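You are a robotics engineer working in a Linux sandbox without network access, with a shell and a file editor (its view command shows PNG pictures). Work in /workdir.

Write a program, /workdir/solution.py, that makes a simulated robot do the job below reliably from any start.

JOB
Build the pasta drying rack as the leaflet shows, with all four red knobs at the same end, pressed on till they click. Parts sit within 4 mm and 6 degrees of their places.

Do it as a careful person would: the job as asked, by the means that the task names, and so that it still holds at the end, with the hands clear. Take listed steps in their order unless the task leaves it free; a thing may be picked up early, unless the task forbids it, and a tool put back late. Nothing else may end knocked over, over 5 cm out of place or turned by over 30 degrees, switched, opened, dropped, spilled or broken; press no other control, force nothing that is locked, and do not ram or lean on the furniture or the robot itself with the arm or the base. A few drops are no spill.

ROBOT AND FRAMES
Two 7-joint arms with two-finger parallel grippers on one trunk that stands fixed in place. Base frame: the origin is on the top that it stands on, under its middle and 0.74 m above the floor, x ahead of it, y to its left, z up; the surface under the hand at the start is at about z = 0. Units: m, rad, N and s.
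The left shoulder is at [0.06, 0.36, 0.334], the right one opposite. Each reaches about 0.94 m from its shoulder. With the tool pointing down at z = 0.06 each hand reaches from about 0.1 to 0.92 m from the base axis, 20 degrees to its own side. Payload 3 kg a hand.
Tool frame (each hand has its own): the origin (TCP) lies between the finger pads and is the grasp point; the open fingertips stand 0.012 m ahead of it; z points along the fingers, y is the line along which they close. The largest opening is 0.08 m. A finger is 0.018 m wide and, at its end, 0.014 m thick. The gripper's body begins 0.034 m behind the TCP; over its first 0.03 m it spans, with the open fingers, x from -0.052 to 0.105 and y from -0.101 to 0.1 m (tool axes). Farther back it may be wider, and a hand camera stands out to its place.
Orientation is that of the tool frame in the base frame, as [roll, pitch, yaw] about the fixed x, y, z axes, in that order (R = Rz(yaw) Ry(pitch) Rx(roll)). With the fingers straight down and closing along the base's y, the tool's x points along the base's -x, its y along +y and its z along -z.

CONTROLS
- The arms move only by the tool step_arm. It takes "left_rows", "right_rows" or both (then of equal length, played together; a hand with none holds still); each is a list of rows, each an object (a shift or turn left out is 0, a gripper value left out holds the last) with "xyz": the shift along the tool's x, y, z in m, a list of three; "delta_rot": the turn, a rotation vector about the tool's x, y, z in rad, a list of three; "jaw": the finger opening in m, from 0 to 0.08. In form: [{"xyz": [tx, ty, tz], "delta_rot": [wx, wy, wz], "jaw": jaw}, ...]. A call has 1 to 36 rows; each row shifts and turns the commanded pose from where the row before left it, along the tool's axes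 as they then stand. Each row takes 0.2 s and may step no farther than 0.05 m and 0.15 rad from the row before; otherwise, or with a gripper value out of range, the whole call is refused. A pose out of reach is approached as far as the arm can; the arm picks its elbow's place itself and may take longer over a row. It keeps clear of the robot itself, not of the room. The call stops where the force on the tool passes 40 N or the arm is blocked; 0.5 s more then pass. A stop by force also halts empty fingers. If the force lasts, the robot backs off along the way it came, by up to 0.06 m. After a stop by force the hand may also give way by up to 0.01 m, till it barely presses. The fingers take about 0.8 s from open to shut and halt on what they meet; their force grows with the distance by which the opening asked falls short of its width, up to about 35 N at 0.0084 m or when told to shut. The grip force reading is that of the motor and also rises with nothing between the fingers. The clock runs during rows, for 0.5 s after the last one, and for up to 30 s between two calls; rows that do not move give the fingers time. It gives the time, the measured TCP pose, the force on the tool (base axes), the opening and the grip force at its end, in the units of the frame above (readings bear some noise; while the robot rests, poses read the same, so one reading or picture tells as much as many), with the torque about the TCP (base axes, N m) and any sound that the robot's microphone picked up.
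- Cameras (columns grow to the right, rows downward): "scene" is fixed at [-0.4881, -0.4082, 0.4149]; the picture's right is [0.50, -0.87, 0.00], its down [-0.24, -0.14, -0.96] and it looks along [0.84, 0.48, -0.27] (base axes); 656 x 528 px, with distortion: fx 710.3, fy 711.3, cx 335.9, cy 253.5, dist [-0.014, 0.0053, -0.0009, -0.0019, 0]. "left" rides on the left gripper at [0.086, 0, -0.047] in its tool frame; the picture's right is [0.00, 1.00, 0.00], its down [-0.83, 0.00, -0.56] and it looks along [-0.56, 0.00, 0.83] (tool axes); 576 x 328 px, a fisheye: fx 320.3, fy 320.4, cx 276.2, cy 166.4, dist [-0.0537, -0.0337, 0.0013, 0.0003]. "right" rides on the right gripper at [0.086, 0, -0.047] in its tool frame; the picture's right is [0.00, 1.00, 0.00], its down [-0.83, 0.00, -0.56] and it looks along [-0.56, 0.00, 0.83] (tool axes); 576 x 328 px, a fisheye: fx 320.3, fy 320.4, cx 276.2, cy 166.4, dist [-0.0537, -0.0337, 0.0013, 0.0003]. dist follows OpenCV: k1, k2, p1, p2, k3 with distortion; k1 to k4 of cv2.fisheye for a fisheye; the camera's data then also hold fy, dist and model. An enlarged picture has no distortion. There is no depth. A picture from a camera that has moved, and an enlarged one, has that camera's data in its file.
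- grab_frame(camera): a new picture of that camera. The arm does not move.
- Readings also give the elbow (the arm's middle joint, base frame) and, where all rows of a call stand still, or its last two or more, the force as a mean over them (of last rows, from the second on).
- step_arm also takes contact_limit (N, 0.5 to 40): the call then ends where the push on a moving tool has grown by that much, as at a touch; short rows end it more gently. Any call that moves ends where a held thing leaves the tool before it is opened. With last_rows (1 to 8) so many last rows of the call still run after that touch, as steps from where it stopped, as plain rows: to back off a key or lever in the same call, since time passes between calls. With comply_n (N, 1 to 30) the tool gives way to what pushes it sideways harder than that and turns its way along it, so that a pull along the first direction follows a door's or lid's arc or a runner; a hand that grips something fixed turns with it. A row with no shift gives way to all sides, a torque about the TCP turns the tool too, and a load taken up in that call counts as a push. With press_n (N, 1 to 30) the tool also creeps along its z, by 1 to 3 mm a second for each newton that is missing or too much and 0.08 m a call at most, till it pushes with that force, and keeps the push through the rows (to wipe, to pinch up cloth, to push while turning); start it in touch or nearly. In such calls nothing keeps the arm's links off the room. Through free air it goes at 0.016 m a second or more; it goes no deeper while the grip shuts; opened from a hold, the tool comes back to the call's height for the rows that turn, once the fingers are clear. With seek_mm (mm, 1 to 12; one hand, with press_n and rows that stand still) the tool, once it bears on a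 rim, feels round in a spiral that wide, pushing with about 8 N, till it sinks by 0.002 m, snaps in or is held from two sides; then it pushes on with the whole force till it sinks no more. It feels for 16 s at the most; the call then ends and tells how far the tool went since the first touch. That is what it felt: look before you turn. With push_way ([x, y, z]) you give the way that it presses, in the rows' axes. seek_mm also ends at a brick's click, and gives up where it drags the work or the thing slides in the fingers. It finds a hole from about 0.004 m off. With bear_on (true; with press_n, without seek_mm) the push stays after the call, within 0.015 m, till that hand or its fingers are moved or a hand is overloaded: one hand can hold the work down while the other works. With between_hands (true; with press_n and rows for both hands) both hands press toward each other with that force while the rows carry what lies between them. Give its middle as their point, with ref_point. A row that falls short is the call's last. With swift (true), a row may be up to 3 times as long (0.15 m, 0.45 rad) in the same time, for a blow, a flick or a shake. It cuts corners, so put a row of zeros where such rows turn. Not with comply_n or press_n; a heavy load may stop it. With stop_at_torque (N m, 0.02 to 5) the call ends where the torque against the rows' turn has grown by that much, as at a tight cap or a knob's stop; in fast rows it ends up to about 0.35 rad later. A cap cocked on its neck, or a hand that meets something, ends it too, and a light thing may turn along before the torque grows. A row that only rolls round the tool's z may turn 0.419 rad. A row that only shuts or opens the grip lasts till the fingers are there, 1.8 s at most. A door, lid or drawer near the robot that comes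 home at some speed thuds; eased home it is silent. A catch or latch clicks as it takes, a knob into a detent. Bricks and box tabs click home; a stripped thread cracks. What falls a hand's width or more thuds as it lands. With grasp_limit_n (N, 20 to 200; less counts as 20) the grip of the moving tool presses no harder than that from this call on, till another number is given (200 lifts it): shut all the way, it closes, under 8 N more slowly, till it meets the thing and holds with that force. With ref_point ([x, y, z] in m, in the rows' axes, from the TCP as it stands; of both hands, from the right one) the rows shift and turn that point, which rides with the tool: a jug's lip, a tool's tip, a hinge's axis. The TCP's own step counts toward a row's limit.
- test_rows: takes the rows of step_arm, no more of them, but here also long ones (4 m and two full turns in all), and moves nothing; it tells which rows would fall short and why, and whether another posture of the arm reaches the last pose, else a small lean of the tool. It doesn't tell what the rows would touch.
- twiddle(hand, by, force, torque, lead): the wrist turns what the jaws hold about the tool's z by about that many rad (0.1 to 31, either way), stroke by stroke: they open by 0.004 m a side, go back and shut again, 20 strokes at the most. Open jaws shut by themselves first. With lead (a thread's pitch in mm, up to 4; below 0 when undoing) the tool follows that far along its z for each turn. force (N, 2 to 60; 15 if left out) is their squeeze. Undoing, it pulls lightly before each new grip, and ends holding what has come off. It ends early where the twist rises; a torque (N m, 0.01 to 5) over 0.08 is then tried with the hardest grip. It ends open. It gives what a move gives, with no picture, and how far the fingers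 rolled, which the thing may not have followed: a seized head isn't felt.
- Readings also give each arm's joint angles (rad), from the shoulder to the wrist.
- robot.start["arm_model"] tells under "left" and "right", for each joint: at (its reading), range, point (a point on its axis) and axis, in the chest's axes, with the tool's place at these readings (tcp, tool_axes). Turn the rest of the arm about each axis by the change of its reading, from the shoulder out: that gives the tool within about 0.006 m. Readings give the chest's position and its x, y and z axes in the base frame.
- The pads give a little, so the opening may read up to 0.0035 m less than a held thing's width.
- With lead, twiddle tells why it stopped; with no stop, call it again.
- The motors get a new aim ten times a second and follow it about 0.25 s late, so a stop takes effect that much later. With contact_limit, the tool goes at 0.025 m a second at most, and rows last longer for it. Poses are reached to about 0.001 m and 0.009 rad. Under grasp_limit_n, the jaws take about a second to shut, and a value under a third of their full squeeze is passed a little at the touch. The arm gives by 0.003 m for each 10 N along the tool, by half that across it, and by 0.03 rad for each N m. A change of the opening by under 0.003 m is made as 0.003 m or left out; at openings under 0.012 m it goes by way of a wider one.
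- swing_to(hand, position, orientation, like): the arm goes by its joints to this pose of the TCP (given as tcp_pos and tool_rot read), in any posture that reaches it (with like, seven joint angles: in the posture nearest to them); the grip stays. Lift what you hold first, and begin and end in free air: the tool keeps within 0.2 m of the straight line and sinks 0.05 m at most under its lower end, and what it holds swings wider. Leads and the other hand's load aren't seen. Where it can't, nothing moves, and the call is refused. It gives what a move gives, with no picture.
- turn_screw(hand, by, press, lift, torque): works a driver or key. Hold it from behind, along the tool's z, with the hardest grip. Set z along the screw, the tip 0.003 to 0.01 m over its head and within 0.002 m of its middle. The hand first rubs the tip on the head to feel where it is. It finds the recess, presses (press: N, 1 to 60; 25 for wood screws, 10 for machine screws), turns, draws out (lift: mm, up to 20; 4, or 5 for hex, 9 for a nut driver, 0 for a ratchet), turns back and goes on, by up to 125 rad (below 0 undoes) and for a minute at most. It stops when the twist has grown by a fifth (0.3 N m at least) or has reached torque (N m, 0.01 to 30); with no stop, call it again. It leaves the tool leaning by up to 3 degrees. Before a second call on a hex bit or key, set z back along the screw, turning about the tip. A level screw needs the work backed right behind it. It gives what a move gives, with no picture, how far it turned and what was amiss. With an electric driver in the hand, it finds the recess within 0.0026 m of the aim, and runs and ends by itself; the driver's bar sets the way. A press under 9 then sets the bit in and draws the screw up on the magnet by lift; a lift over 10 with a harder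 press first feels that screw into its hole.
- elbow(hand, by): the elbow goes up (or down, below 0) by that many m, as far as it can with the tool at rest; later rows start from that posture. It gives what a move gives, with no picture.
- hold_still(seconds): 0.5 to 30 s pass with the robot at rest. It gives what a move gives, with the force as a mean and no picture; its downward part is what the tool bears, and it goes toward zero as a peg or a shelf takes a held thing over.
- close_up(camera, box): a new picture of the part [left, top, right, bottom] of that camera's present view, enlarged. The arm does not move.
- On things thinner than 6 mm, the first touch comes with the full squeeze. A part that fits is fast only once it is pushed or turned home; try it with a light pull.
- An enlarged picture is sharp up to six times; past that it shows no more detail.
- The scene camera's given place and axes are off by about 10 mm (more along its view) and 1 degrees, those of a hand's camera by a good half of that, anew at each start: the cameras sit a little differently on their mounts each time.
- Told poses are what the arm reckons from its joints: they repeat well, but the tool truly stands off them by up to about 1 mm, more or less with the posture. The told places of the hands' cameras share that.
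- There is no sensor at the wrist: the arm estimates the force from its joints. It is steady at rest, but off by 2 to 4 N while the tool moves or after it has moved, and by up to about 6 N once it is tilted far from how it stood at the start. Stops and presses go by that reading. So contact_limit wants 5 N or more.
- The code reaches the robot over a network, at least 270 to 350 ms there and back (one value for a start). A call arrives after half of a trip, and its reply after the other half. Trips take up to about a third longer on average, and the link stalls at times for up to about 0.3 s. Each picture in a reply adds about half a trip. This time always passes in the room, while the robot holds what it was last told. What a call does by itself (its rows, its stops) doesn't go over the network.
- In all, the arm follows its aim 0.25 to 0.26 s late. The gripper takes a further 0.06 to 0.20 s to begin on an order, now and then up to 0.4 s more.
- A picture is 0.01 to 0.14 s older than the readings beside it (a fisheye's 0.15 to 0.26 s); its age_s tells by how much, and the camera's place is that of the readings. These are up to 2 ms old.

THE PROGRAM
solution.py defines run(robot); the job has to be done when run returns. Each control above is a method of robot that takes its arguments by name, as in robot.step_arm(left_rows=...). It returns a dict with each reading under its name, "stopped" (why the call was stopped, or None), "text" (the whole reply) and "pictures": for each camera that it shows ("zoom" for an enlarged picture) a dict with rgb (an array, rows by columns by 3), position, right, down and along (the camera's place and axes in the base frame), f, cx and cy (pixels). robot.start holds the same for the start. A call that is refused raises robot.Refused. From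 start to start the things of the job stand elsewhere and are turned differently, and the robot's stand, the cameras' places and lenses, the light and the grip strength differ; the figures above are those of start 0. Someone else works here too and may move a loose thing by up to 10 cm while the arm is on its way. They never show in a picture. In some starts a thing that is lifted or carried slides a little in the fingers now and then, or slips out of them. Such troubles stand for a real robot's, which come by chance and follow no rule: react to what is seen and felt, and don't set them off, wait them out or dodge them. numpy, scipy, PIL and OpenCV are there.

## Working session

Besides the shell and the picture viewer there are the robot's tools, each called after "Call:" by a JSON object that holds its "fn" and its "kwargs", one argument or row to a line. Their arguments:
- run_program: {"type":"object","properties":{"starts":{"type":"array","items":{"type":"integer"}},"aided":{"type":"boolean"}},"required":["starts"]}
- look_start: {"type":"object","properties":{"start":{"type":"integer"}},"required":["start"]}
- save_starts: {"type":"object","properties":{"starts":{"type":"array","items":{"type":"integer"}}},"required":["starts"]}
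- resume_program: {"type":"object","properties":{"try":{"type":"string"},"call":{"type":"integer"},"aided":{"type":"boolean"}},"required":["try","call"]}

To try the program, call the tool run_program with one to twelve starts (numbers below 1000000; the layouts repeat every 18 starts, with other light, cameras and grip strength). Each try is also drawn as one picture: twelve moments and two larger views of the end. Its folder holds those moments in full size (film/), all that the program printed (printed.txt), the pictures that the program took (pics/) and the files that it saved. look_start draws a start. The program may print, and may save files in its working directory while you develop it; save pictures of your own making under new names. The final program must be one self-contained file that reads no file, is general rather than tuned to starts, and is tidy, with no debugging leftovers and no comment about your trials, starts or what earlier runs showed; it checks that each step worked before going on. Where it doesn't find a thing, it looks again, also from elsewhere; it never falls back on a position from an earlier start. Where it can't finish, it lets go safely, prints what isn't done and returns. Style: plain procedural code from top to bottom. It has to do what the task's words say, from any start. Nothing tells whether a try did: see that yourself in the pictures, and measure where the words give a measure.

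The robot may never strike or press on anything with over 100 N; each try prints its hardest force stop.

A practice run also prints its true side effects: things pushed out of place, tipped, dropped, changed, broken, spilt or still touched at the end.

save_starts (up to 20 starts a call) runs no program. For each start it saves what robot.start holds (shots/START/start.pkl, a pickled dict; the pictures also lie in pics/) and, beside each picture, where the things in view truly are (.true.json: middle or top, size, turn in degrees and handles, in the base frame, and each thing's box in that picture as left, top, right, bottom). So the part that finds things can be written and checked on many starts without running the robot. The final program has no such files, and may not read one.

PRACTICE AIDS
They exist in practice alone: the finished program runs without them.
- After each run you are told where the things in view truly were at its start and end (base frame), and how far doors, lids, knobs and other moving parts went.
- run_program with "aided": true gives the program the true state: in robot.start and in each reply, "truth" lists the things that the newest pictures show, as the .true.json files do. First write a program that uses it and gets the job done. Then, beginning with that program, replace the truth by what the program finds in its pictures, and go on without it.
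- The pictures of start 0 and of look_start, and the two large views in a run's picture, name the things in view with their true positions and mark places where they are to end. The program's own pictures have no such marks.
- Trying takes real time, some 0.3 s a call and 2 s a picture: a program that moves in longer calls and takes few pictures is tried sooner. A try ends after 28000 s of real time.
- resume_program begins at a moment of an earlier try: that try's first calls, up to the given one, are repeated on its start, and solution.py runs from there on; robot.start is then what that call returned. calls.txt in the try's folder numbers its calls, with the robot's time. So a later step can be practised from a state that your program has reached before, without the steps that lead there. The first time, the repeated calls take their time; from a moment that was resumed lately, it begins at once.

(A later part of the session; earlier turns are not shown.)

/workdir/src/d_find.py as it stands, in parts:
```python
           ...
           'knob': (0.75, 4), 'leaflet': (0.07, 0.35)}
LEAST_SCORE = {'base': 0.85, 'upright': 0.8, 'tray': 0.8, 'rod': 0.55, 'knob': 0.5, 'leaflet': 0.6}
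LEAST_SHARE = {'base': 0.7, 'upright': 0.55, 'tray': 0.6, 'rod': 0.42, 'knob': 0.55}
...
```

```bash
cd /workdir && cat src/c_vision.py src/f_base.py
```

```text
# ---------------------------------------------------------------- pictures

def told_pose(picture):
    axes = np.c_[picture['right'], picture['down'], picture['along']]
    return frame(picture['position'], Rotation.from_matrix(axes).as_matrix())


def exact_tool(hand, picture=None):
    """The tool's pose by way of its camera's told place, which bears less noise than the readings."""
    told = told_pose(picture or call('grab_frame', camera=hand)['pictures'][hand])
    mounts = S.mounts[hand]
    mounts[tuple(np.round(joints(hand), 1))] = inv(tool(hand)) @ told
    mean = np.mean(list(mounts.values()), axis=0)
    return told @ inv(frame(mean[:3, 3], Rotation.from_matrix(mean[:3, :3]).as_matrix()))


def snap(hand, point, half):
    """An undistorted close-up from this hand that reaches half to either side of the point."""
    lens = S.lens[hand]
    height, width = lens['rgb'].shape[:2]
    seen = apply(inv(tool(hand) @ S.eye[hand]), point)
    ends = (seen[:2] + [(-half, 0), (half, 0)]) / max(seen[2], 0.02)
    matrix = np.array([[lens['f'], 0, lens['cx']], [0, lens['fy'], lens['cy']], [0, 0, 1]])
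    ends = cv2.fisheye.distortPoints(ends[None], matrix, np.array(lens['dist'], float))[0]
    left, row = int(np.clip(ends[0, 0], 0, width - 40)), int(np.clip(ends[:, 1].mean(), 8, height - 8))
    box = [left, row - 8, int(np.clip(ends[1, 0], left + 40, width)), row + 8]
    picture = call('close_up', camera=hand, box=box)['pictures']['zoom']
    pose = exact_tool(hand, picture)
    return SimpleNamespace(rgb=picture['rgb'].astype(np.float32), f=picture['f'], hand=hand, tool=pose,
                           centre=np.array([picture['cx'], picture['cy']]) - 0.5, pose=pose @ S.eye[hand],
                           opening=opening(hand), hands=[hand_blocks(h) for h in HANDS])


def viewpoint(hand, point, heading, elevation, distance):
    """The tool pose whose camera sees the point from that far, toward heading, from that elevation."""
    sight = np.interp(elevation, (30, 90), (42, 20))  # angle of the line of sight off the fingers
    pose = downward((0, 0, 0), heading, elevation - 90 + sight)
    ray = (turn('z', heading) @ turn('y', elevation))[:3, 0]
    pose[:3, 3] = point - distance * ray - apply(pose, S.eye[hand][:3, 3])
    return pose


def look(hand, point, half, stations):
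    """A close-up from the first of the stations (heading, elevation, distance) that the hand gets to."""
    for station in stations:
        pose = viewpoint(hand, np.array(point), *station)
        if reachable(hand, [pose], opening(hand), margin=0.015, load=S.held[hand]) and travel(hand, pose):
            return snap(hand, point, half)
    raise Setback(f'the {hand} hand found no place to look from')


def look_down(hand, point, half, distance):
    bearing = np.degrees(np.arctan2(*(np.array(point) - S.arm[hand].points[0])[1::-1]))
    stations = [(bearing / 2 + h, e, distance + d) for d in (0, 0.08, 0.16, 0.24) for e in (90, 100, 75)
                for h in (0, 50, -50)]
    return look(hand, point, half, stations)


def in_hue(picture):
    """The picture without its shadows and highlights."""
    rgb = picture.rgb + 4
    return SimpleNamespace(**{**vars(picture), 'rgb': 400 * rgb / rgb.sum(2, keepdims=True)})


def project(picture, points):
    """Pixels of points given in the camera's frame."""
    return points[..., :2] / np.maximum(points[..., 2:], 1e-3) * picture.f + picture.centre


# ---------------------------------------------------------------- fitting models to edges

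WIDE = (0.006, 0.004, 0.002, 0.001)  # how far edges are sought in each round of a fit from a rough guess


def outline(picture, edges, seen):
    """The samples that face the camera, for a model posed at seen in the camera's frame."""
    toward = unit(inv(seen)[:3, 3] - edges[:, :3])
    points = edges[:, :3] + edges[:, 12:] * unit(np.cross(edges[:, 3:6], toward))
    ahead = apply(seen, points)
    pixels = project(picture, ahead)
    tangents = unit(project(picture, apply(seen, points + 1e-4 * edges[:, 3:6])) - pixels)
    facing = np.maximum((edges[:, 6:9] * toward).sum(1), (edges[:, 9:12] * toward).sum(1)) >= 0
    inside = ((pixels > 4) & (pixels < np.array(picture.rgb.shape[1::-1]) - 5)).all(1)
    keep = facing & inside & (ahead[:, 2] > 0.02)
    return points[keep], pixels[keep], tangents[keep], ahead[keep, 2]


def scan(picture, edges, seen, reach):
    """Colour steps within reach (m) across the model's edges: their offsets (px) and strengths."""
    points, pixels, tangents, depth = outline(picture, edges, seen)
    if len(points) < 8:
        return None
    span = max(2., reach * picture.f / np.median(depth))
    normals, offsets = tangents[:, ::-1] * (-1, 1), np.arange(-span - 3, span + 3, 0.5)
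    across = pixels[:, None] + offsets[:, None] * normals[:, None]
    strips = np.array([cv2.remap(picture.rgb, (across + a * tangents[:, None]).astype(np.float32), None,
                                 cv2.INTER_CUBIC, borderMode=cv2.BORDER_REPLICATE) for a in range(-2, 3)])
    slope = 2 * norm(gaussian_filter1d(strips.mean(0), 1.6, axis=1, order=1), axis=2)
    skew = norm(gaussian_filter1d(strips[3:].sum(0) - strips[:2].sum(0), 1.6, axis=1), axis=2) / 6
    before, here, after = slope[:, :-2], slope[:, 1:-1], slope[:, 2:]
    peak = (here > before) & (here >= after) & (here > np.maximum(2.5, 2 * skew[:, 1:-1]))
    offsets = offsets[1:-1] + peak * 0.25 * (before - after) / np.minimum(before - 2 * here + after, -1e-6)
    return SimpleNamespace(picture=picture, points=points, pixels=pixels, normals=normals, span=span,
                           offsets=offsets, strength=peak * here / (here + 8),
                           near=np.maximum(1.2, 0.0004 * picture.f / depth))


def fit(views, spread, reaches):
    """Fits parameters, expected within spread of zero, to views (picture, edges, parameters -> seen).

    Gives the parameters and the share of the model that lies on edges, in which rare directions count more.
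    """
    values, spread = np.zeros(len(spread)), np.maximum(spread, 1e-7)
    for reach in reaches:
        scans = [(scan(picture, edges, place(values), reach), place) for picture, edges, place in views]
        scans = [(s, place) for s, place in scans if s]
        if not scans:
            return values, 0.

        def offsets(trial):
            return [((project(s.picture, apply(place(trial), s.points)) - s.pixels) * s.normals).sum(1)
                    for s, place in scans]

        for narrow in (0.7, 0.5, 0.35, 0.25):
            now, misses, weights = offsets(values), [], []
            for at, (s, _) in zip(now, scans):
                score = s.strength * np.exp(-0.5 * ((s.offsets - at[:, None]) / max(0.7, s.span * narrow)) ** 2)
                best = np.arange(len(at)), score.argmax(1)
                misses.append(s.offsets[best] - at)
                weights.append(score[best])
            now, misses, weights = map(np.concatenate, (now, misses, weights))
            slopes = np.array([np.concatenate(offsets(values + e)) - now for e in 1e-6 * np.eye(len(values))]) / 1e-6
            weighted = 0.1 * slopes * weights
            values = values + np.linalg.solve(weighted @ slopes.T + np.diag(spread ** -2),
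                                              weighted @ misses - values / spread ** 2)
    on_edge = (abs(misses) < np.concatenate([s.near for s, _ in scans])) & (weights > 0)
    rarity = np.concatenate([1 / (abs(s.normals @ s.normals.T) > 0.8).sum(1) for s, _ in scans])
    return values, (on_edge.mean() + on_edge @ rarity / max(rarity.sum(), 2 * len(scans))) / 2


def in_sight(eye, points, hands, apart=()):
    """Which of the points no hand or known thing hides from a camera at eye."""
    things = [t for t in S.things if t.shape.hides and not any(t is a for a in apart)]
    into, half = placed_blocks(hands + [(t.shape.blocks, t.pose) for t in things])
    eye = in_blocks(into, eye[None, :3, 3])
    rays = in_blocks(into, points) - eye + 1e-9
    a, b = (half - 0.0005 - eye) / rays, (0.0005 - half - eye) / rays
    enter, leave = np.minimum(a, b).max(2), np.maximum(a, b).min(2)
    return ~((enter < leave) & (enter * norm(rays, axis=2) > 0.03) & (enter < 1)).any(0)


def locate(pictures, shape, guess, spread, reaches=(0.004, 0.002, 0.001), apart=(), pointing=0.):
    """Refines a part's pose within spread (three shifts in m, three turns in rad, in its own axes).

    With pointing (rad), the pictures' own poses are corrected too, so that they agree on the part.
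    """
    def eye(i, values):
        return pictures[i].pose @ frame(axes=rotation([*values[6 + 2 * i:8 + 2 * i], 0]))

    itself = note(shape, guess)
    views = [(in_hue(p) if shape.glossy else p,
              shape.edges[in_sight(p.pose, apply(guess, shape.edges[:, :3]), p.hands, apart)],
              lambda values, i=i: inv(eye(i, values)) @ guess @ twist(values)) for i, p in enumerate(pictures)]
    forget(itself)
    values, share = fit(views, np.r_[spread, [pointing] * 2 * len(pictures)], reaches)
    for i, picture in enumerate(pictures):
        picture.pose = eye(i, values)
    return guess @ twist(values), share


def best_fit(pictures, shape, trials, spread, enough, apart=()):
    """Locates a part from each trial pose in turn till its share is enough; gives the best pose and its share."""
    fits = []
    for guess in trials:
        fits.append(locate(pictures, shape, guess, spread, WIDE, apart))
        if fits[-1][1] > enough:
            break
    return max(fits, key=lambda item: item[1])


# ---------------------------------------------------------------- calibrating the hand cameras

def calibrate_on_fingers(hand):
    """Finds how the camera truly sits on the hand from its view of the fingers at three openings."""
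    pictures = []
    for width in (0.012, 0.04, OPEN):
        set_jaw(hand, width)
        pictures.append(snap(hand, apply(tool(hand), (0, 0, -0.005)), 0.035 + width / 2))
    ticks = np.arange(-0.016, 0.0161, 0.0008)
    trials = np.array(list(product(ticks, ticks, ticks[::3])), np.float32)
    score = 0
    for picture in pictures:
        points, _, tangents, _ = outline(picture, finger_edges(picture.opening)[::3], inv(S.eye[hand]))
        smooth = cv2.GaussianBlur(picture.rgb, (0, 0), 0.005 * picture.f)
        dx, dy = (cv2.Sobel(smooth, -1, *order) for order in ((1, 0), (0, 1)))
        for point, tangent in zip(apply(inv(S.eye[hand]), points), tangents):
            u, v = np.clip(np.rint(project(picture, point - trials)).astype(int), 0, len(smooth) - 1).T
            across = norm(dx[v, u] * tangent[1] - dy[v, u] * tangent[0], axis=1)
            along = norm(dx[v, u] * tangent[0] + dy[v, u] * tangent[1], axis=1)
            score = score + across / (across + 3 * along + 30)
    rough = S.eye[hand] @ frame(trials[score.argmax()])
    views = [(p, finger_edges(p.opening), lambda six: inv(twist(six) @ rough)) for p in pictures]
    six, share = fit(views, [0.005] * 3 + [0.02] * 3, (0.0015, 0.0008, 0.0004))
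    require(share > 0.7, f'the {hand} camera does not make out its fingers')
    S.eye[hand] = twist(six) @ rough


def calibrate_on_base(hand):
    """Finds the camera's tilt, which the fingers show poorly, from three views of the base."""
    middle, mount = S.base.pose[:3, 3], S.eye[hand]
    pictures = [look(hand, middle, 0.15, [(heading * h, elevation, d) for d in (0.28, 0.36, 0.44) for h in (1, 0.6)])
                for heading, elevation in ((-80 * SIDE[hand], 55), (0, 90), (80 * SIDE[hand], 80))]
    views = [(p, BASE.edges[in_sight(p.pose, apply(S.base.pose, BASE.edges[:, :3]), p.hands)],
              lambda values, p=p: inv(p.tool @ twist(values) @ mount) @ S.base.pose @ twist(values[6:]))
             for p in pictures]
    spread = (0.0002, 0.0002, 0.0002, 0.002, 0.008, 0.002, 0.004, 0.004, 0.001, 0.001, 0.001, 0.03)
    values, share = fit(views, spread, WIDE)
    require(share > 0.6, 'the base is not where it was put')
    S.eye[hand], S.base.pose = twist(values) @ mount, S.base.pose @ twist(values[6:])


# ---------------------------------------------------------------- step 1: the base

RIB_WIDTH, RIB_GRIP = 0.064, 0.0133


def clutter():
    """Points (x, y) of all that stands round the base."""
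    picture = look_down('right', (0.3, 0.09, 0), 0.39, 0.55)
    covered = cv2.morphologyEx((redness(picture) > 0.17).astype(np.uint8), cv2.MORPH_OPEN, np.ones((5, 5)))
    own = project(picture, apply(inv(picture.pose) @ S.base.pose, BASE.skin * (1.05, 1.1, 1)))
    cv2.fillConvexPoly(covered, cv2.convexHull(own.astype(np.int32)), 0)
    pixels = np.vstack([np.argwhere(covered > cv2.erode(covered, None))[::3], 12 * np.argwhere(covered[::12, ::12])])
    points = [on_plane(picture, pixels[:, ::-1], BOARD)]
    points += [apply(thing.pose, thing.shape.edges[::3, :3]) for thing in S.things if thing is not S.base]
    points += [circle(0, 0.085, 1, count=60)[:, [1, 2, 0]] + S.arm[hand].points[0] * (1, 1, 0) for hand in HANDS]
    points = np.vstack(points + [circle(0, 0.05, 1)[:, [1, 2, 0]]])
    return points[points[:, 2] < 0.06, :2]


def crowding(obstacles, places):
    """For the base at each of the places (x, y, yaw): near 0 if it stands well clear, over 1 if it touches."""
    local = (obstacles @ (1, 1j) - (places[:, :2] @ (1, 1j))[:, None]) * np.exp(-1j * np.radians(places[:, 2:]))
    return np.exp(-np.maximum(abs(local.real) - 0.125, abs(local.imag) - 0.06).min(1) / 0.005)


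def base_ways(obstacles, pose):
    """Ways, the best first, on which the base can slide and turn to lie crosswise between the hands."""
    wish = (min([0.37] + [leaflet.pose[0, 3] - 0.095 for leaflet in loose(LEAFLET)]), 0.06, -90)
    goals = np.array(list(product(np.arange(0.29, 0.42, 0.01), np.arange(-0.05, 0.25, 0.005), range(-100, -79, 5))))
    feed = goals[:, 0] - 0.33 * np.cos(np.radians(goals[:, 2]))  # how far ahead the left hand starts a rod
    awkward = abs(goals - wish) @ (0.6, 0.05, 0.0003) + 0.5 * abs(feed - wish[0])
    crowded = np.hstack([crowding(obstacles, some) for some in np.array_split(goals, 30)])
    goal = goals[np.argmin(crowded ** 2 + 0.2 * crowded + awkward)]
    start, ways = np.r_[pose[:2, 3], yaw_of(pose) % 180 - 180], []
    for x, y, yaw in product(np.arange(0.16, 0.42, 0.02), np.arange(-0.04, 0.24, 0.007), goal[2] + (0, 180, -180)):
        stops = np.array([start, (x, y, start[2]), (x, y, yaw), (*goal[:2], yaw)])
        ways.append(np.vstack([np.linspace(a, b, 2 + int(norm((b - a) * (100, 100, 0.25))))
                               for a, b in zip(stops, stops[1:])]))
    return sorted(ways, key=lambda way: crowding(obstacles, way).sum() + 0.003 * len(way))


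def set_base():
    """Takes the base by its ribs and sets it where the rods can run from the left hand to the right."""
    hand = 'right'
    S.base = next_loose(hand, BASE)
    obstacles = clutter()
    for way, heading in product(base_ways(obstacles, S.base.pose)[:80], (180, 0)):
        poses = [downward((x, y, BASE_TOP + RIB_GRIP), yaw + heading) for x, y, yaw in way]
        if reachable(hand, poses[::3], OPEN, apart=[S.base], margin=0.01):
            break
    else:
        raise Setback('there is no room to turn the base')
    lift = 0.005 + BOARD * (crowding(obstacles, way).max() > 0.2)  # where it is tight, over the boards' edges
    close_on(hand, S.base, inv(S.base.pose) @ poses[0], RIB_WIDTH, OPEN)
    grasp = inv(S.base.pose) @ tool(hand)
    slide(hand, (0, 0, lift), step=0.003)
    arrived = move(hand, *[shift(z=lift) @ pose for pose in poses], step=0.012, spin=0.08, contact_limit=10)
    if opening(hand) > RIB_WIDTH - 0.004:
        slide(hand, (0, 0, -lift), step=0.003)
    S.base.pose = crosswise(tool(hand) @ inv(grasp))
    let_go(hand, OPEN, (0, 0, 0.06))
    require(arrived, 'the base did not follow the hand')
    for hand in ('right', 'left'):
        park(OTHER[hand])
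        calibrate_on_base(hand)
    enlist(S.base, 0)
```

```bash
cd /workdir && cat src/g_upright.py src/y_begin.py src/z_run.py; cat build.sh res.sh kin.sh; cat dev/dbg.py
```

```text
def rack_views(half):
    """Pictures of the rack from the front left and the front right."""
    middle, pictures = apply(S.base.pose, (0, 0, 0.065)) + 0.2 * sidestep(), []
    for hand in HANDS:
        park(OTHER[hand])
        stations = [(-h * SIDE[hand], e, d) for e in (55, 65, 75) for h in (30, 45, 15, 60) for d in (0.34, 0.42)]
        pictures.append(look(hand, middle, half, stations))
    return pictures


def inspect():
    """Makes sure that the fitted parts are there, finds just where, and gives the pictures."""
    pictures = rack_views(0.19)
    for part in S.rack.values():
        if part.shape is not TRAY:
            refit(pictures, part, 0.003 * (part is S.base))
    return pictures


# ---------------------------------------------------------------- step 2: the uprights

def upright_place(x, rise=0., lean=0., yaw=0.):
    return S.base.pose @ shift(x, 0, rise - SLOT_DEPTH) @ turn('y', lean) @ turn('z', yaw) @ shift(z=POST)


def bar_grasps(lowest):
    """Grasps on an upright's bar, down to that height as far as the hand's body allows."""
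    tools = [downward((0, 0, 0), 90, tilt) for tilt in (0, 10, 15, 20, 25, 30)]
    return [(way @ shift(z=max(lowest, 0.021 - apply(pose, BODY_SKIN)[:, 2].min())) @ pose, 0.012, 0.034)
            for pose in tools for way in EITHER_WAY]


def fit_upright(x):
    hand = 'right'
    fetch(hand, UPRIGHT, [upright_place(x, HOVER), upright_place(x)], bar_grasps(-0.009), EITHER_WAY)
    carry(hand, upright_place(x, SLOT_DEPTH + 0.025))
    sight(hand, S.base, [apply(S.base.pose, (x, 0, z)) for z in (0.003, 0.06)], 0.13, (0, 0, 1))
    entered = steer(hand, [upright_place(x, SLOT_DEPTH + rise) for rise in (0.014, 0.008, 0.003, -0.006)])
    require(entered, 'the upright missed its slot')
    slide(hand, (0, 0, upright_place(x)[2, 3] - held_pose(hand)[2, 3] - 0.001), step=0.003, contact_limit=12)
    require(held_pose(hand)[2, 3] < upright_place(x, 0.003)[2, 3], 'the upright did not go down its slot')
    upright = note(UPRIGHT, upright_place(x))
    let_go(hand, S.held[hand].jaw, -HOVER * tool(hand)[:3, 2])
    refit([snap('left', apply(upright.pose, UPRIGHT.middle), 0.15)], upright)
    enlist(upright, x)


# ---------------------------------------------------------------- step 3: the tray

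TRAY_GRIP = 0.0265  # held this far off its middle, the hand and its camera fit between the uprights


def reach_between(hand, x, height):
    """Takes the hand down between the uprights, as near to x on the base as there is room."""
    x = np.sign(x) * np.clip(abs(x), TRAY_GRIP - 0.004, TRAY_GRIP + 0.004)
    down = S.base.pose @ downward((x, 0, height), 90 - 90 * np.sign(x))
    arrived = travel(hand, shift(z=0.17) @ down) and move(hand, shift(z=0.02) @ down, contact_limit=10)
    require(arrived, 'the way down between the uprights is blocked')
    move(hand, down, step=0.003, contact_limit=10)


def fit_tray():
    """Lays the tray between the base's ribs, and shifts it along them as long as it is off their middle."""
    hand, above = 'right', shift(z=0.17) @ S.base.pose
    grasps = [(way @ downward((TRAY_GRIP + off / 1000, 0, 0.018), 0), 0.05, 0.068)
              for off in sorted(range(-18, 19, 2), key=abs) for way in EITHER_WAY]
    fetch(hand, TRAY, [above], grasps, EITHER_WAY)
    carry(hand, above)
    x, _, height = inv(S.held[hand].pose)[:3, 3]
    reach_between(hand, x, height)
    check_grip(hand)
    tray = note(TRAY, held_pose(hand))
    for left_to_go in range(4, -1, -1):
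        let_go(hand, 0.068, (0, 0, 0.18))
        refit(inspect(), tray)
        if sits(tray.pose, S.base.pose, 0.002):
            return enlist(tray, 0)
        require(left_to_go, 'the tray is off its place')
        off = np.clip((inv(S.base.pose) @ tray.pose)[0, 3], -0.008, 0.008)
        reach_between(hand, np.sign(x) * TRAY_GRIP + off / 2, 0.02)
        set_jaw(hand, 0)
        slide(hand, -off * S.base.pose[:3, 0], step=0.002)
        tray.pose = frame(-off * S.base.pose[:3, 0]) @ tray.pose


# ---------------------------------------------------------------- step 4: the rods

SPAN = 2 * SLOT_X + 0.012  # over the outer faces of the uprights
TIP = (SHAFT, 0, 0)
BALANCE = 0.07  # drawn back this far, a rod rests in the first upright by itself


def rod_place(y, back=0.):
    """A rod's pose in the holes at y of both uprights, drawn back by that much from where it is to end."""
    start, end = (apply(inv(S.base.pose) @ S.rack['upright', x].pose, (0, y, 0)) for x in (-SLOT_X, SLOT_X))
    along = unit(end - start)
    side = unit(np.cross((0, 0, 1), along))
    return S.base.pose @ frame(start - (start[0] + SPAN / 2 + back) * along, np.c_[along, side, np.cross(along, side)])


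def hole_place(x, y):
    """The mouth of the hole at y in the upright at x, with its x along the rod that is to go in."""
    return frame(apply(S.rack['upright', x].pose, (-0.006, y, 0)), rod_place(y)[:3, :3])


def enter_hole(x, y):
    """Puts the held rod's tip into an upright's hole. A tip that misses only pushes the upright away."""
    hand, upright = 'left', S.rack['upright', x]

    def places(*depths):
        return [hole_place(x, y) @ shift(depth - SHAFT) for depth in depths]

    steer(hand, places(-0.025))
    spots = apply(hole_place(x, y), [(-0.03, 0, 0), (0.013, 0, 0)])
    sight(hand, upright, spots, 0.11, upright.pose[:3, 0])
    lean = apply(inv(upright_place(x)) @ upright.pose, (0, y, 0))[0]
    steer(hand, places(-0.017, -0.01, -0.005, -0.003, -0.0015))
    push = rod_place(y)[:3, 0] * (0.013 - lean)
    slide(hand, push, step=0.0015, contact_limit=8)
    refit([snap('right', spots[1], 0.11)], upright)
    if apply(inv(hole_place(x, y)) @ held_pose(hand), TIP)[0] < 0.004:
        slide(hand, -push, step=0.003)
        raise Setback('the rod missed its hole')


def thread_rod(y):
    """Puts a rod through the first upright as far as it takes to balance, and lets go."""
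    hand = 'left'
    by_shaft = round_grasps(0.056, 0.01, (0, 15, 30), (0, 10, -10))
    by_head = round_grasps(-0.0115, 0.0186, (10, 20, 30, 45, 0), (0, 10, -10))
    anyhow = [grasp for x in (0.11, 0.185) for grasp in round_grasps(x, 0.01, (0, -20, 20, -35, 35), (0,))]
    stops = [rod_place(y, back) for back in (SHAFT + 0.03, 0.15, BALANCE)]
    fetch(hand, ROD, stops, by_shaft + by_head, rolls(50), anyhow)
    carry(hand, rod_place(y, SHAFT + 0.03))
    enter_hole(-SLOT_X, y)
    require(steer(hand, [rod_place(y, back) for back in (0.18, 0.13, 0.09, BALANCE)]), 'the rod sticks')
    S.threaded = note(ROD, held_pose(hand), fitted=True)
    let_go(hand, 0.03, -0.04 * tool(hand)[:3, 2])


def find_threaded(y):
    """Finds how the threaded rod hangs in the first upright."""
    rod, hole = S.threaded, hole_place(-SLOT_X, y)
    pictures = stereo('right', apply(hole, [(0.04, 0, 0), (0.13, 0, 0)]), 0.15, hole[:3, 0])
    trials = [hole @ turn('y', dip) @ turn('z', yaw) @ shift((inv(hole) @ rod.pose)[0, 3])
              for yaw, dip in sorted(product(range(-8, 9, 2), repeat=2), key=norm)]
    rod.pose, share = best_fit(pictures, ROD, trials, (0.004, 0.001, 0.001, 0, 0.02, 0.02), 0.7)
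    if share < 0.5:
        forget(rod)
        S.threaded = None
        raise Setback('the rod has come out of the upright')


def lay_fingers(hand, rod, end):
    """Lays the side of the shut fingers against an end of the rod, whose x points into the rack."""
    set_jaw(hand, 0)
    start = end @ shift(-0.028)
    for tilt, spin in product((0, 20, 40), rolls(50)):
        touch = spin @ downward((0, 0, 0), 0, -tilt) @ shift(0.009, 0, -0.009 if tilt else -0.003)
        if reachable(hand, [start @ touch, end @ touch], 0, [rod]) and travel(hand, start @ touch):
            require(move(hand, end @ touch, step=0.004, contact_limit=10), f'the {hand} fingers met something')
            return
    raise Setback(f'the {hand} hand does not get to the end of the rod')


def fit_rod(y):
    """Threads a rod, then takes it anew near its tip, where it can be guided into the second upright."""
    hand = 'left'
    inspect()
    for earlier in HOLES[:HOLES.index(y)]:  # rods work their way back as the uprights rock in their slots
        lay_fingers(hand, S.rack['rod', earlier], rod_place(earlier, HEAD))
        move(hand, S.haven[hand], step=0.01)
        S.rack['rod', earlier].pose = rod_place(earlier)
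    if not S.threaded:
        thread_rod(y)
    find_threaded(y)
    park('right')
    rod = S.threaded
    choice = choose_grasp(hand, rod, rod.pose, round_grasps(0.16, 0.01, (0, 10, 20), (0, 10, -10)),
                          [frame()], [rod_place(y, 0.04), rod_place(y, 0.003)])
    require(choice, 'the threaded rod is out of reach')
    take_hold(hand, rod, choice)
    try:
        enter_hole(SLOT_X, y)
        steer(hand, [rod_place(y, back) for back in (0.008, -0.001)])
    finally:
        rod.pose = held_pose(hand)
        let_go(hand, 0.03, (0, 0, HOVER))
    require(sits(rod.pose, rod_place(y), 0.008), 'the rod does not go all the way')
    rod.pose, S.threaded = rod_place(y), None
    enlist(rod, y)


# ---------------------------------------------------------------- step 5: the knobs

KNOB_SEAT = SHAFT - 0.002  # where the middle of a knob that has clicked lies on its rod


def knob_place(y, back=0.):
    """A knob's pose on its rod, which rests on the bottoms of its holes."""
    return rod_place(y) @ shift(KNOB_SEAT + back, 0, -0.0006)


def slip_knob_on(y):
    """Slips a knob over its rod's tip and lets go, while the left hand backs the rod's head."""
    hand = 'right'
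    by_sides = [(downward((0.002, 0, 0.008), 180), 2 * KNOB_RADIUS, 0.0265)]  # just over the rails of its cradle
    fetch(hand, KNOB, [knob_place(y, 0.048), knob_place(y, 0.001)], by_sides, rolls(40))
    carry(hand, knob_place(y, 0.048))
    spots = apply(knob_place(y), [(-0.018, 0, 0.02), (0.038, 0, 0)])
    sight(hand, S.rack['upright', SLOT_X], spots, 0.11, rod_place(y)[:3, 0])
    lay_fingers('left', S.rack['rod', y], rod_place(y, HEAD))
    S.heard = []
    steer(hand, [knob_place(y, back) for back in (0.028, 0.02, 0.014, 0.008, 0.0005)])
    require(sits(held_pose(hand), knob_place(y), 0.0045), 'the knob does not go over the rod')
    let_go(hand, 0.031, 0.03 * rod_place(y)[:3, 0])


def clicked():
    return any('snap' in sound or 'click' in sound for sound in S.heard)


def fit_knob(y):
    """Presses a knob on with the right fingers till it clicks; the left ones make up for what they give."""
    if looks_like(inspect()[1], KNOB, knob_place(y, 0.001)):
        lay_fingers('left', S.rack['rod', y], rod_place(y, HEAD))
    else:
        slip_knob_on(y)
    along, stand = rod_place(y)[:3, 0], tool('left')[:3, 3]
    lay_fingers('right', S.rack['rod', y], knob_place(y, KNOB_HALF + 0.002) @ turn('z', 180))
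    for _ in range(20):
        give = (stand - tool('left')[:3, 3]) @ along
        slide_both(left=np.clip(give, 0, 0.001) * along, right=-0.0008 * along)
        if clicked() or S.read['stopped'] or force('right') @ along > 33:
            break
    slide_both(12, left=-0.024 * along, right=0.024 * along)
    require(clicked(), 'the knob did not click')
    enlist(note(KNOB, knob_place(y)), y)


# ---------------------------------------------------------------- truing up

def stands_true():
    """Whether the uprights and the knobs, and with them the rods, are seen at their places."""
    inspect()
    knob_row = upright_place(KNOB_SEAT - SPAN / 2 - 0.0005)
    return (all(sits(S.rack['upright', x].pose, upright_place(x)) for x in (-SLOT_X, SLOT_X))
            and all(sits(S.rack['knob', y].pose, knob_row @ shift(y=y)) for y in HOLES))


def true_up():
    """Sets the uprights, which have play in their slots, plumb: leans both to their stops and brings them back."""
    hand, upright = 'right', S.rack['upright', SLOT_X]
    if not stands_true():
        choice = choose_grasp(hand, upright, upright.pose, bar_grasps(0.018), [frame()], [upright.pose])
        require(choice, 'the upright is out of reach')
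        close_on(hand, upright, *choice[:4])
        move(hand, *(upright_place(SLOT_X, lean=lean) @ choice[0] for lean in (2.2, 0)), step=0.001, contact_limit=8)
        let_go(hand, choice[2], (0, 0, HOVER))
        require(stands_true(), 'the rack does not stand true')


# ---------------------------------------------------------------- the job

def begin(robot):
    start = robot.start
    S.robot, S.read, S.lens = robot, dict(start), start['pictures']
    S.chest, S.heard, S.in_vain = frame(start['chest position']), [], 0
    S.things, S.emptied, S.barred, S.rack, S.threaded = [], [], [], {}, None
    S.table_low, S.table_high = np.array([-2., -2, 0]), np.array([2., 2, 2])
    S.arm, S.aim, S.haven, S.eye, S.held, S.mounts, S.table = {}, {}, {}, {}, {}, {}, {}
    for hand in HANDS:
        arm = start['arm_model'][hand]
        low, high = np.array(arm['range']).T
        S.arm[hand] = SimpleNamespace(
            at=np.array(arm['at']), low=low + 0.04, high=high - 0.04, points=np.array(arm['point']),
            axes=unit(np.array(arm['axis'])),
            tool=frame(arm['tcp'], Rotation.from_matrix(np.transpose(arm['tool_axes'])).as_matrix()))
        S.aim[hand], S.haven[hand], S.held[hand], S.mounts[hand] = tool(hand), tool(hand), None, {}
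        S.eye[hand] = inv(tool(hand)) @ told_pose(S.lens[hand])


def look_around():
    """Gets to know the table and the cameras, and finds the parts."""
    for hand in HANDS:
        slide(hand, (0, 0, max(0, 0.4 - tool(hand)[2, 3])), step=0.04)
    for hand in HANDS:
        travel(hand, downward((0.4, 0.36 * SIDE[hand], 0.4), 0), False)
    for hand in HANDS:
        measure_table(hand)
        calibrate_on_fingers(hand)
    survey(LEAFLET, BASE, UPRIGHT, TRAY, ROD, KNOB)


def draw_back(hand):
    """Takes a hand back to where it last stood in free air, with its part if it still has it."""
    if S.held[hand] and not gripping(hand):
        S.held[hand] = None
    if not S.held[hand] and opening(hand) > 0.003 and S.read[hand + '_finger_force'] > 10:
        set_jaw(hand, min(OPEN, opening(hand) + 0.01))
    move(hand, S.haven[hand], step=0.008, contact_limit=15)


def find_rack():
    """Finds the base anew, wherever it has been pushed, and the fitted parts with it."""
    pictures, fits = rack_views(0.27), []
    for guess in [S.base.pose] + [pose for picture in pictures for _, pose in guesses(picture, BASE)]:
        move_rack(crosswise(guess))
        move_rack(locate(pictures, BASE, S.base.pose, PLAY['base'], WIDE, [S.base])[0])
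        shares = [locate(pictures, part.shape, part.pose, PLAY[part.shape.name], WIDE, [part])[1]
                  for part in S.rack.values() if part.shape.hides]
        fits.append((S.base.pose, sum(shares)))
    move_rack(max(fits, key=lambda item: item[1])[0])
    inspect()


def attempt(step, *arguments, tries=9):
    """Does a step. After a setback it draws back, looks at the rack and begins anew, now and then with a new grip."""
    for count in range(tries):
        try:
            if count % 4 == 3:
                for hand in HANDS:
                    put_back(hand)
            if count and S.rack:
                find_rack()
            return step(*arguments)
        except Setback as trouble:
            print(f'Setback: {trouble}.')
            S.in_vain += 1
            for hand in HANDS:
                draw_back(hand)
    raise Setback(f'{tries} tries have failed')


def clear_hands():
    """Lays down what a hand still holds where it was taken from, and takes both hands out of the way."""
    for hand in sorted(HANDS, key=lambda hand: bool(S.held[hand])):
        try:
            put_back(hand)
            require(park(hand), 'its way is blocked')
        except Setback as trouble:
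            print(f'The {hand} hand is not at its rest: {trouble}.')


def run(robot):
    begin(robot)
    steps = [('finding the parts', look_around), ('setting the base', set_base),
             *((f'upright {n}', fit_upright, x) for n, x in enumerate((-SLOT_X, SLOT_X), 1)),
             ('the tray', fit_tray),
             *((f'rod {n}', fit_rod, y) for n, y in enumerate(HOLES, 1)),
             *((f'knob {n}', fit_knob, y) for n, y in enumerate(HOLES, 1)),
             ('truing up', true_up)]
    try:
        while steps:
            attempt(*steps[0][1:])
            steps.pop(0)
        print('The rack is built.')
    except Setback as trouble:
        print(f'Giving up, as {trouble}. Not done: {", ".join(step[0] for step in steps)}.')
    clear_hands()
#!/bin/bash
# usage: build.sh [dev/xN.py ...]  (always appends the debug wrapper)
cd /workdir && cat src/*.py "$@" dev/dbg.py > solution.py && python3 -m py_compile solution.py && wc -l solution.py
#!/bin/bash
# usage: res.sh RUN CALL [dev file] : build with the state saved at that call
cd /workdir && ./build.sh $3 && python3 - "$1" "$2" <<'X'
import sys,zlib,base64
b=open('/workdir/runs/%s/state%s.pkl'%tuple(sys.argv[1:3]),'rb').read()
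open('/workdir/solution.py','a').write('_N0=%s\n_STATE=%r\n'%(sys.argv[2],base64.b64encode(zlib.compress(b))))
X
#!/bin/bash
cd /workdir; timeout 570 python3 dev/kin.py "$@" > tmp/kin.txt 2>&1
sed "s/r u\[[^ ]* //g; s/'l:slip_knob_on\/lay_fingers:things': -[012].[0-9], 'l:fit_knob\/slide_both:things': -[012].[0-9]//; s/PRINT The rack is built/OK/; s/l k\[[^ ]*/k/g; s/PUT[^ ]*/P/g" tmp/kin.txt | awk '/^[0-9]/{printf "\n%s",$0;next}{printf "%s",$0}' | cut -c1-480


# ======== DEBUG
import sys, pickle as _pk, time as _tm, functools as _ft, traceback as _tb
np.set_printoptions(precision=1,suppress=True,linewidth=200)
_LOG=[]; _OUT=[]
def P(*a): _OUT.append(' '.join(str(x) for x in a))
def _fmt(v):
    if isinstance(v,np.ndarray) and v.shape==(4,4): return 'T%s%s'%(np.round(v[:3,3]*1e3,1).tolist(),np.round(Rotation.from_matrix(v[:3,:3]).as_euler('xyz',degrees=True),1).tolist())
    if isinstance(v,np.ndarray): return str(np.round(v*1e3,1).tolist()) if v.size<8 else 'arr'
    if isinstance(v,SimpleNamespace): return getattr(v,'name',None) or ('pic%d'%v.n if hasattr(v,'n') else (v.shape.name+_fmt(v.pose) if hasattr(v,'shape') else 'ns'))
    if isinstance(v,(list,tuple)): return '['+','.join(_fmt(x) for x in v[:6])+']'
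    if isinstance(v,float): return '%.4g'%v
    return str(v)[:40]
_snap=snap
def snap(hand,point,half):
    p=_snap(hand,point,half); p.n=len(_LOG)
    _LOG.append(dict(vars(p),rgb=cv2.imencode('.png',p.rgb.astype(np.uint8))[1],things=[(t.shape.name,t.pose,t.fitted) for t in S.things],truth=S.read.get('truth'),fits=[],by=[f.name for f in _tb.extract_stack()[:-1] if f.name!='g'][-4:],eye=S.eye[hand],table=dict(S.table),call=_N[0],point=point,half=half))
    return p
_locate=locate
def locate(pictures,shape,guess,*a,**k):
    r=_locate(pictures,shape,guess,*a,**k)
    st=[f.name for f in _tb.extract_stack()]
    if 'detect' not in st and sys._getframe(1).f_code.co_name not in ('best_fit','find_rack'):
        for p in pictures: _LOG[p.n]['fits'].append((shape.name,inv(p.pose)@r[0],r[1],guess,a))
        if 'inspect' in st:
            if True: _Q.append('%s%s%.2f'%(shape.name[0],_fmt((r[0] if shape is BASE else inv(S.base.pose)@r[0])[:3,3]),r[1]))
        elif len(a)<2 or a[1][0]<.007: P('     locate',shape.name,[p.n for p in pictures],_fmt(r[0]),'d',gap(frame(),inv(guess)@r[0])*1e3,'q %.2f'%r[1])
    return r
_best_fit=best_fit
def best_fit(pictures,shape,trials,*a):
    r=_best_fit(pictures,shape,trials,*a)
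    if sys._getframe(1).f_code.co_name!='refit':
        for p in pictures: _LOG[p.n]['fits'].append((shape.name,inv(p.pose)@r[0],r[1],trials[0],a))
        P('     best',shape.name,[p.n for p in pictures],_fmt(r[0]),'d',gap(frame(),inv(trials[0])@r[0])*1e3,'q %.2f'%r[1])
    return r
_Q=[]; _inspect=inspect
def inspect():
    try: return _inspect()
    finally: P('   inspect',len(_LOG)-1,*_Q); _Q.clear()
_steer=steer
def steer(hand,places):
    r=_steer(hand,places); d=inv(places[-1])@held_pose(hand)
    if len(places)>1: P('     steer',r,_fmt(d[:3,3]),_fmt(apply(d,TIP)-TIP) if hand=='left' else '',force(hand))
    return r
_call=call; _N=[0]; _FLIM=[9]
def call(control,**k):
    _N[0]+=1
    try: r=_call(control,**k)
    except Exception as e: P('     REFUSED',control,e); raise
    x=[l for l in r['text'].split('\n') if not l.startswith(('time_s','left_','right_','chest','taken','every row','head pan','stops so far','hardest press')) and 'joints allow' not in l and 'times; it has' not in l]
    x=[l.replace(' (the readings are from after the stop)','').replace('; the commanded pose is now the measured one','') for l in x]
    hs=[h for h in HANDS if h+'_rows' in k or k.get('hand')==h]
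    if x or any(norm(force(h))>_FLIM[0] for h in hs): P('     #%d %.1fs'%(_N[0],S.read['time_s']),control,str(x)[:260] if x else '',*['%s F%s M%s p%s w%.1f'%(h[0],force(h),np.round(S.read[h+'_moment'],2).tolist(),_fmt(tool(h)[:3,3]),1e3*opening(h)) for h in hs])
    return r
def _trace(name,always):
    f=globals().get(name)
    if f is None: return
    def g(*a,**k):
        if always==2: P('#%d %.1fs > %s'%(_N[0],S.read['time_s'],name),_fmt(a))
        r=f(*a,**k)
        if always or r is None or r is False or r is np.False_: P('  #%d %.1fs %s'%(_N[0],S.read['time_s'],name),_fmt(a[:1]+a[1:][-1:]) if always<1 else '','->',_fmt(r))
        return r
    globals()[name]=g
for _n in 'move travel look swing'.split(): _trace(_n,0)
for _n in 'stands_true'.split(): _trace(_n,1)
for _n in 'set_base fit_upright fit_tray fit_rod fit_knob examine survey pick lay_fingers put_down true_up find_rack find_threaded'.split(): _trace(_n,2)
def _checkpoint():
    d={k:v for k,v in vars(S).items() if k not in ('robot','read')}
    class Pk(_pk.Pickler):
        def persistent_id(self,o): return o.name if isinstance(o,SimpleNamespace) and hasattr(o,'edges') and o.name.upper() in globals() else None
    Pk(open('state%d.pkl'%_N[0],'wb')).dump(d); P('CHECKPOINT',_N[0])
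def _resume():
    if '_STATE' not in globals(): return False
    import io,base64,zlib
    class Un(_pk.Unpickler):
        def persistent_load(self,n): return globals()[n.upper()]
    vars(S).update(Un(io.BytesIO(zlib.decompress(base64.b64decode(_STATE)))).load()); _N[0]=_N0
    return True
_begin=begin
def begin(robot):
    if '_STATE' in globals(): S.robot,S.read=robot,dict(robot.start); _resume()
    else: _begin(robot)
_attempt=attempt; _K=[0]
def attempt(step,*a):
    _K[0]+=1
    if _K[0]<getattr(S,'step',0): return
    if _K[0]>globals().get('_LAST',99): raise SystemError('last')
    S.step=_K[0]; _checkpoint(); _attempt(step,*a)
_print=print
def print(*a):
    e=sys.exc_info()[1]
    P('#%d %.1fs PRINT'%(_N[0],S.read['time_s']),*a,[f.name for f in _tb.extract_tb(e.__traceback__) if f.name not in ('g','require')][1:] if e else ''); _print(*a)
_run=run
def run(robot):
    t=_tm.time(); c=_tm.process_time()
    try: _run(robot)
    except Setback as e: P('SETBACK',e,[f.name for f in _tb.extract_tb(e.__traceback__) if f.name!='g'][2:])
    except Exception: P(_tb.format_exc()[-900:])
    finally:
        P('real %.0f cpu %.0f pics %d'%(_tm.time()-t,_tm.process_time()-c,len(_LOG)))
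        _pk.dump(_LOG,open('log.pkl','wb')); open('trace.txt','w').write('\n'.join(_OUT)+'\n')
```

```bash
cd /workdir && sed -i "s/'base': 0.85, 'upright': 0.8,/'base': 0.85, 'upright': 0.67,/" src/d_find.py && ./build.sh && cat dev/kin.py | head -120; nproc; cat dev/ed.py
```

```text
1723 solution.py
# kinematic stand-in: python3 dev/kin.py LAYOUT... [-v]
import sys,os; os.environ['OMP_NUM_THREADS']='1'; os.environ['OPENBLAS_NUM_THREADS']='1'; sys.path.insert(0,'/workdir/dev')
from off import *
import time, traceback
cv2.setNumThreads(1)
LAY=pickle.load(open('/workdir/tmp/layouts.pkl','rb'))
def layout(k):
    L=LAY[k]; get=lambda n:[t for t in L if n in t['name']]
    def board(name,part,rel,dyaw):
        b=get(name)
        if b: return level((*b[0]['centre'][:2],0),b[0]['yaw'])
        ps=get(part); yaw=(ps[0]['yaw']+dyaw)%180-180
        return level((*np.mean([p['centre'][:2] for p in ps],0),0),yaw)@shift(-rel)
    U=board('upright board','rack upright',.0775,0); R=board('rod board','drying rod',0,90)
    b=get('rack base')[0]; l=get('leaflet')[0]; t=get('tray')[0]
    th=[(LEAFLET,level((*l['centre'][:2],0),l['yaw'])@shift(y=-.096)),(BASE,level((*b['centre'][:2],BASE_TOP),b['yaw'])),(TRAY,level((*t['centre'][:2],.01),t['yaw']))]
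    th+=[(UPRIGHT,U@shift(x,0,.16)) for x in (.045,.11)]+[(ROD,R@shift(-.095,y,.027)) for y in (-.075,-.025,.025,.075)]+[(KNOB,U@shift(x,y,.021)) for x in (-.1,-.04) for y in (-.085,-.025)]
    yh=np.clip(round((U[1,3]+.318)/.05)*.05,0,.2)+.628
    return th,U,R,yh,(.678 if k in (0,10) else .72)
class Robot:
    class Refused(Exception): pass
    def __init__(s,k): s.start=pickle.load(open('/workdir/shots/%d/start.pkl'%k,'rb')); s.n=0; s.worst=[]
    def at(s,h,q):
        p=forward(h,q)[0]; return {h+'_joint angles':q,h+'_tcp_pos':p[:3,3],h+'_tool_rot':Rotation.from_matrix(p[:3,:3]).as_euler('xyz')}
    def swing_to(s,hand,position,orientation,like):
        s.n+=1; return dict(s.at(hand,np.array(like)),stopped=None,text='')
    def hold_still(s,**k): return dict(stopped=None,text='')
    def step_arm(s,**k):
        s.n+=1; out=dict(stopped=None,text='heard: snap' if 'left_rows' in k and 'right_rows' in k else '')
        for h in HANDS:
            p,q=tool(h),joints(h)
            for r in k.get(h+'_rows',[]):
                if 'jaw' in r: out[h+'_gripper_width']=r['jaw'] or W[0]
                p=p@twist(np.r_[r.get('xyz',[0]*3),r.get('delta_rot',[0]*3)])
                for i in range(30):
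                    pose,pts,ax=forward(h,q); e=gap(pose,p)
                    if norm(e)<1e-6: break
                    J=np.vstack([np.cross(ax,pose[:3,3]-pts).T,ax.T]); q=np.clip(q+np.linalg.pinv(J)@e,S.arm[h].low-.03,S.arm[h].high+.03)
                if norm(e)>2e-3: OUT.append('   SHORT %s %.1f'%(h,norm(e)*1e3))
                if 'xyz' in r:
                    c=clearance(h,q,surroundings(h),opening(h))
                    if c<-.0005: s.worst.append((round(c*1e3,1),h[0]+':'+'/'.join([f.name for f in traceback.extract_stack() if f.name not in ('call','move','slide','step_arm','g')][-2:])+':'+min(why(h,q,opening(h)).items(),key=lambda kv:kv[1][0])[0][3:]))
            if h+'_rows' in k: out.update(s.at(h,q))
        return out
W=[0]; OUT=[]
def patch(name):
    def d(f): f.orig=G.get(name); G[name]=f; return f
    return d
@patch('snap')
def _(hand,point,half): return SimpleNamespace(hand=hand,tool=tool(hand),pose=tool(hand)@S.eye[hand],hands=[hand_blocks(h) for h in HANDS])
@patch('locate')
def _(pictures,shape,guess,*a,**k): return guess,1.
@patch('fit')
def _(views,spread,reaches): return np.zeros(len(spread)),1.
@patch('calibrate_on_fingers')
def _(hand): return True
@patch('measure_table')
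def _(hand): G['look_down'](hand,(.38,.36*SIDE[hand],0),.39,.55); S.table_high[:2]=CUR[4],CUR[3]; S.table_low[1]=CUR[3]-1.388
@patch('detect')
def _(pictures,shape,*a,**k): return [note(sh,p) for sh,p in TRUE if sh is shape and G['missing'](sh) and not any(t.shape is sh and norm(t.pose[:3,3]-p[:3,3])<.003 for t in S.things)]
@patch('clutter')
def _():
    base=S.base; G['look_down']('right',(.3,.09,0),.39,.55)
    pts=[apply(P_,np.vstack([skin([((-a,-b,0),(a,b,.01))],.02),block_edges(((-a,-b,0),(a,b,.01)),.006)[:,:3]])) for P_,a,b in ((CUR[1],.14,.12),(CUR[2],.135,.11))]
    pts+=[apply(t.pose,t.shape.edges[::3,:3]) for t in S.things if t is not base]
    pts+=[circle(0,.085,1,count=60)[:,[1,2,0]]+S.arm[h].points[0]*(1,1,0) for h in HANDS]+[circle(0,.05,1)[:,[1,2,0]]]
    pts=np.vstack(pts); return pts[pts[:,2]<.06,:2]
@patch('close_on')
def _co(hand,thing,grasp,width,jaw,*a):
    W[0]=width
    try: _co.orig(hand,thing,grasp,width,jaw,*a)
    finally: W[0]=0
    TRUE[:]=[(s,p) for s,p in TRUE if not (s is thing.shape and norm(p[:3,3]-thing.pose[:3,3])<.003)]
@patch('put_down')
def _pd(hand,place):
    sh=S.held[hand].shape; _pd.orig(hand,place); TRUE.append((sh,place)); OUT.append('PUT%s'%np.rint([*place[:3,3]*1e3,yaw_of(place)]).astype(int).tolist())
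@patch('looks_like')
def _(*a): return False
def eul(p): return np.rint(Rotation.from_matrix(p[:3,:3]).as_euler('xyz',degrees=True)).astype(int).tolist()
@patch('pick')
def _cg(hand,thing,r):
    _cg.orig(hand,thing,r)
    if r: OUT.append('%s %s%s%s'%(hand[0],thing.shape.name[0],eul(r[0]@turn('y',180)),eul(r[4])))
    return r
G['P']=lambda *a:None; G['_fmt']=lambda a:''; G['_FLIM']=[0]; G['_resume']=lambda:False; G['_checkpoint']=lambda:None; G['print']=lambda *a:OUT.append('PRINT '+' '.join(map(str,a)))
if os.path.exists('/workdir/dev/kinx.py'): exec(open('/workdir/dev/kinx.py').read())
if 'run' not in G: exec(open('/workdir/dev/x5.py').read(),G)
G['attempt'].__kwdefaults__['tries']=4
def one(k):
    global CUR,TRUE
    CUR=layout(k); TRUE=list(CUR[0]); OUT.clear(); r=Robot(k); t=time.time()
    try: G['run'](r)
    except Setback as e: OUT.append('SETBACK %s %s'%(e,[f.name for f in traceback.extract_tb(e.__traceback__)][2:]))
    except Exception: OUT.append(traceback.format_exc())
    w={}
    for c,n in r.worst: w[n]=min(w.get(n,9),float(c))
    return '%d: %.0fs %d calls base %s %s\n   %s'%(k,time.time()-t,r.n,np.rint([*S.base.pose[:2,3]*1e3,yaw_of(S.base.pose)]) if getattr(S,'base',None) else None,w,' '.join(OUT).replace(', ',',').replace('][0,0,0]',']').replace('r k[0,0,180]','K'))
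if __name__=='__main__':
    from multiprocessing import Pool
    ks=[int(a) for a in sys.argv[1:]] or range(18)
    with Pool(os.cpu_count(),maxtasksperchild=1) as p:
        for o in p.imap(one,ks): print(o,flush=True)
2
import re,glob
def _file(a):
    fs=[f for f in sorted(glob.glob('/workdir/src/*.py')) if a in open(f).read()]
    assert len(fs)==1,(a,fs); return fs[0]
def sub(a,b):
    f=_file(a); s=open(f).read(); assert s.count(a)==1,(a,s.count(a)); open(f,'w').write(s.replace(a,b))
def fn(new,name=None):
    name=name or re.search(r'def (\w+)\(',new).group(1)
    f=_file('\ndef %s('%name); s=open(f).read(); i=s.index('\ndef %s('%name)+1
    m=re.search(r'\n\n\n+(?=\S)|\n*\Z',s[i:]); new=new.strip('\n')
    open(f,'w').write(s[:i]+new+s[i+m.start():] if new else s[:i]+s[i+m.end():])
```

```bash
cd /workdir && ./kin.sh 2 3 0 1 4 5 6 7
```

```text
2: 84s 539 calls base [370.  35. -90.] {'l:fit_rod/lay_fingers:things': -0.7}   r t[0,0,0][0,0,180] l r[0,-15,0][20,0,0] l r[0,-15,0][10,0,0] l r[0,30,180] l r[-11,-20,4] k P K k P K k P K k P K OK.
3: 86s 564 calls base [370.  40. -90.] {'l:fit_rod/lay_fingers:things': -0.7}   r t[0,0,0][0,0,180] l r[0,-15,0][20,0,0] l r[0,-15,0][10,0,0] l r[12,29,-174] r r[0,0,0][-10,0,0] P l r[0,0,0] k P K k P K k P K k P K OK.
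0: 68s 500 calls base [350. 125. -90.] {'r:go/travel:other': -12.3, 'l:fit_rod/lay_fingers:things': -0.7, }   r t[0,0,0][0,0,180] l r[0,-15,0][30,0,0] l r[0,-15,0][20,0,0] l r[0,-15,0] l r[0,30,180] K K k P K k P K OK.
1: 61s 479 calls base [370. 150. -90.] {'r:go/travel:other': -12.1, 'l:fit_rod/lay_fingers:things': -0.7, }   r t[0,0,180] l r[0,-15,0][20,0,0] l r[0,0,0][10,0,0] l r[0,-15,0] l r[0,-15,0] K K K k P K OK.
4: 61s 476 calls base [350. 105. -90.] {'l:thread_rod/steer:things': -3.1, 'r:go/travel:other': -12.0, 'l:fit_rod/lay_fingers:things': -0.7, }   r t[0,0,0][0,0,180] l r[10,-15,-3][40,0,0] l r[0,-15,0][20,0,0] l r[0,30,180] l r[0,30,180] K K K k P K OK.
5: 61s 470 calls base [370. 200. -90.] {'l:fit_rod/steer:things': -2.0, 'r:go/travel:other': -12.4, 'l:fit_rod/lay_fingers:things': -0.7, }   r t[0,0,0][0,0,180] l r[0,-15,0][20,0,0] l r[0,0,0][10,0,0] l r[0,0,0] l r[0,-15,0] K K K K OK.
6: 66s 481 calls base [370. 110. -90.] {'l:thread_rod/let_go:other': -2.8, 'r:go/travel:other': -12.3, 'l:fit_rod/lay_fingers:things': -0.7, }   r t[0,0,0][0,0,180] l r[0,-15,0][20,0,0] l r[0,-15,0][10,0,0] l r[12,29,-174] l r[12,29,-174] K K k P K k P K OK.
7: 62s 485 calls base [370.  70. -90.] {'l:fit_rod/lay_fingers:things': -0.7}   r t[0,0,0][0,0,180] l r[10,-15,-3][30,0,0] l r[0,-15,0][10,0,0] l r[0,30,180] l r[0,45,180] K K K k P K OK.
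```

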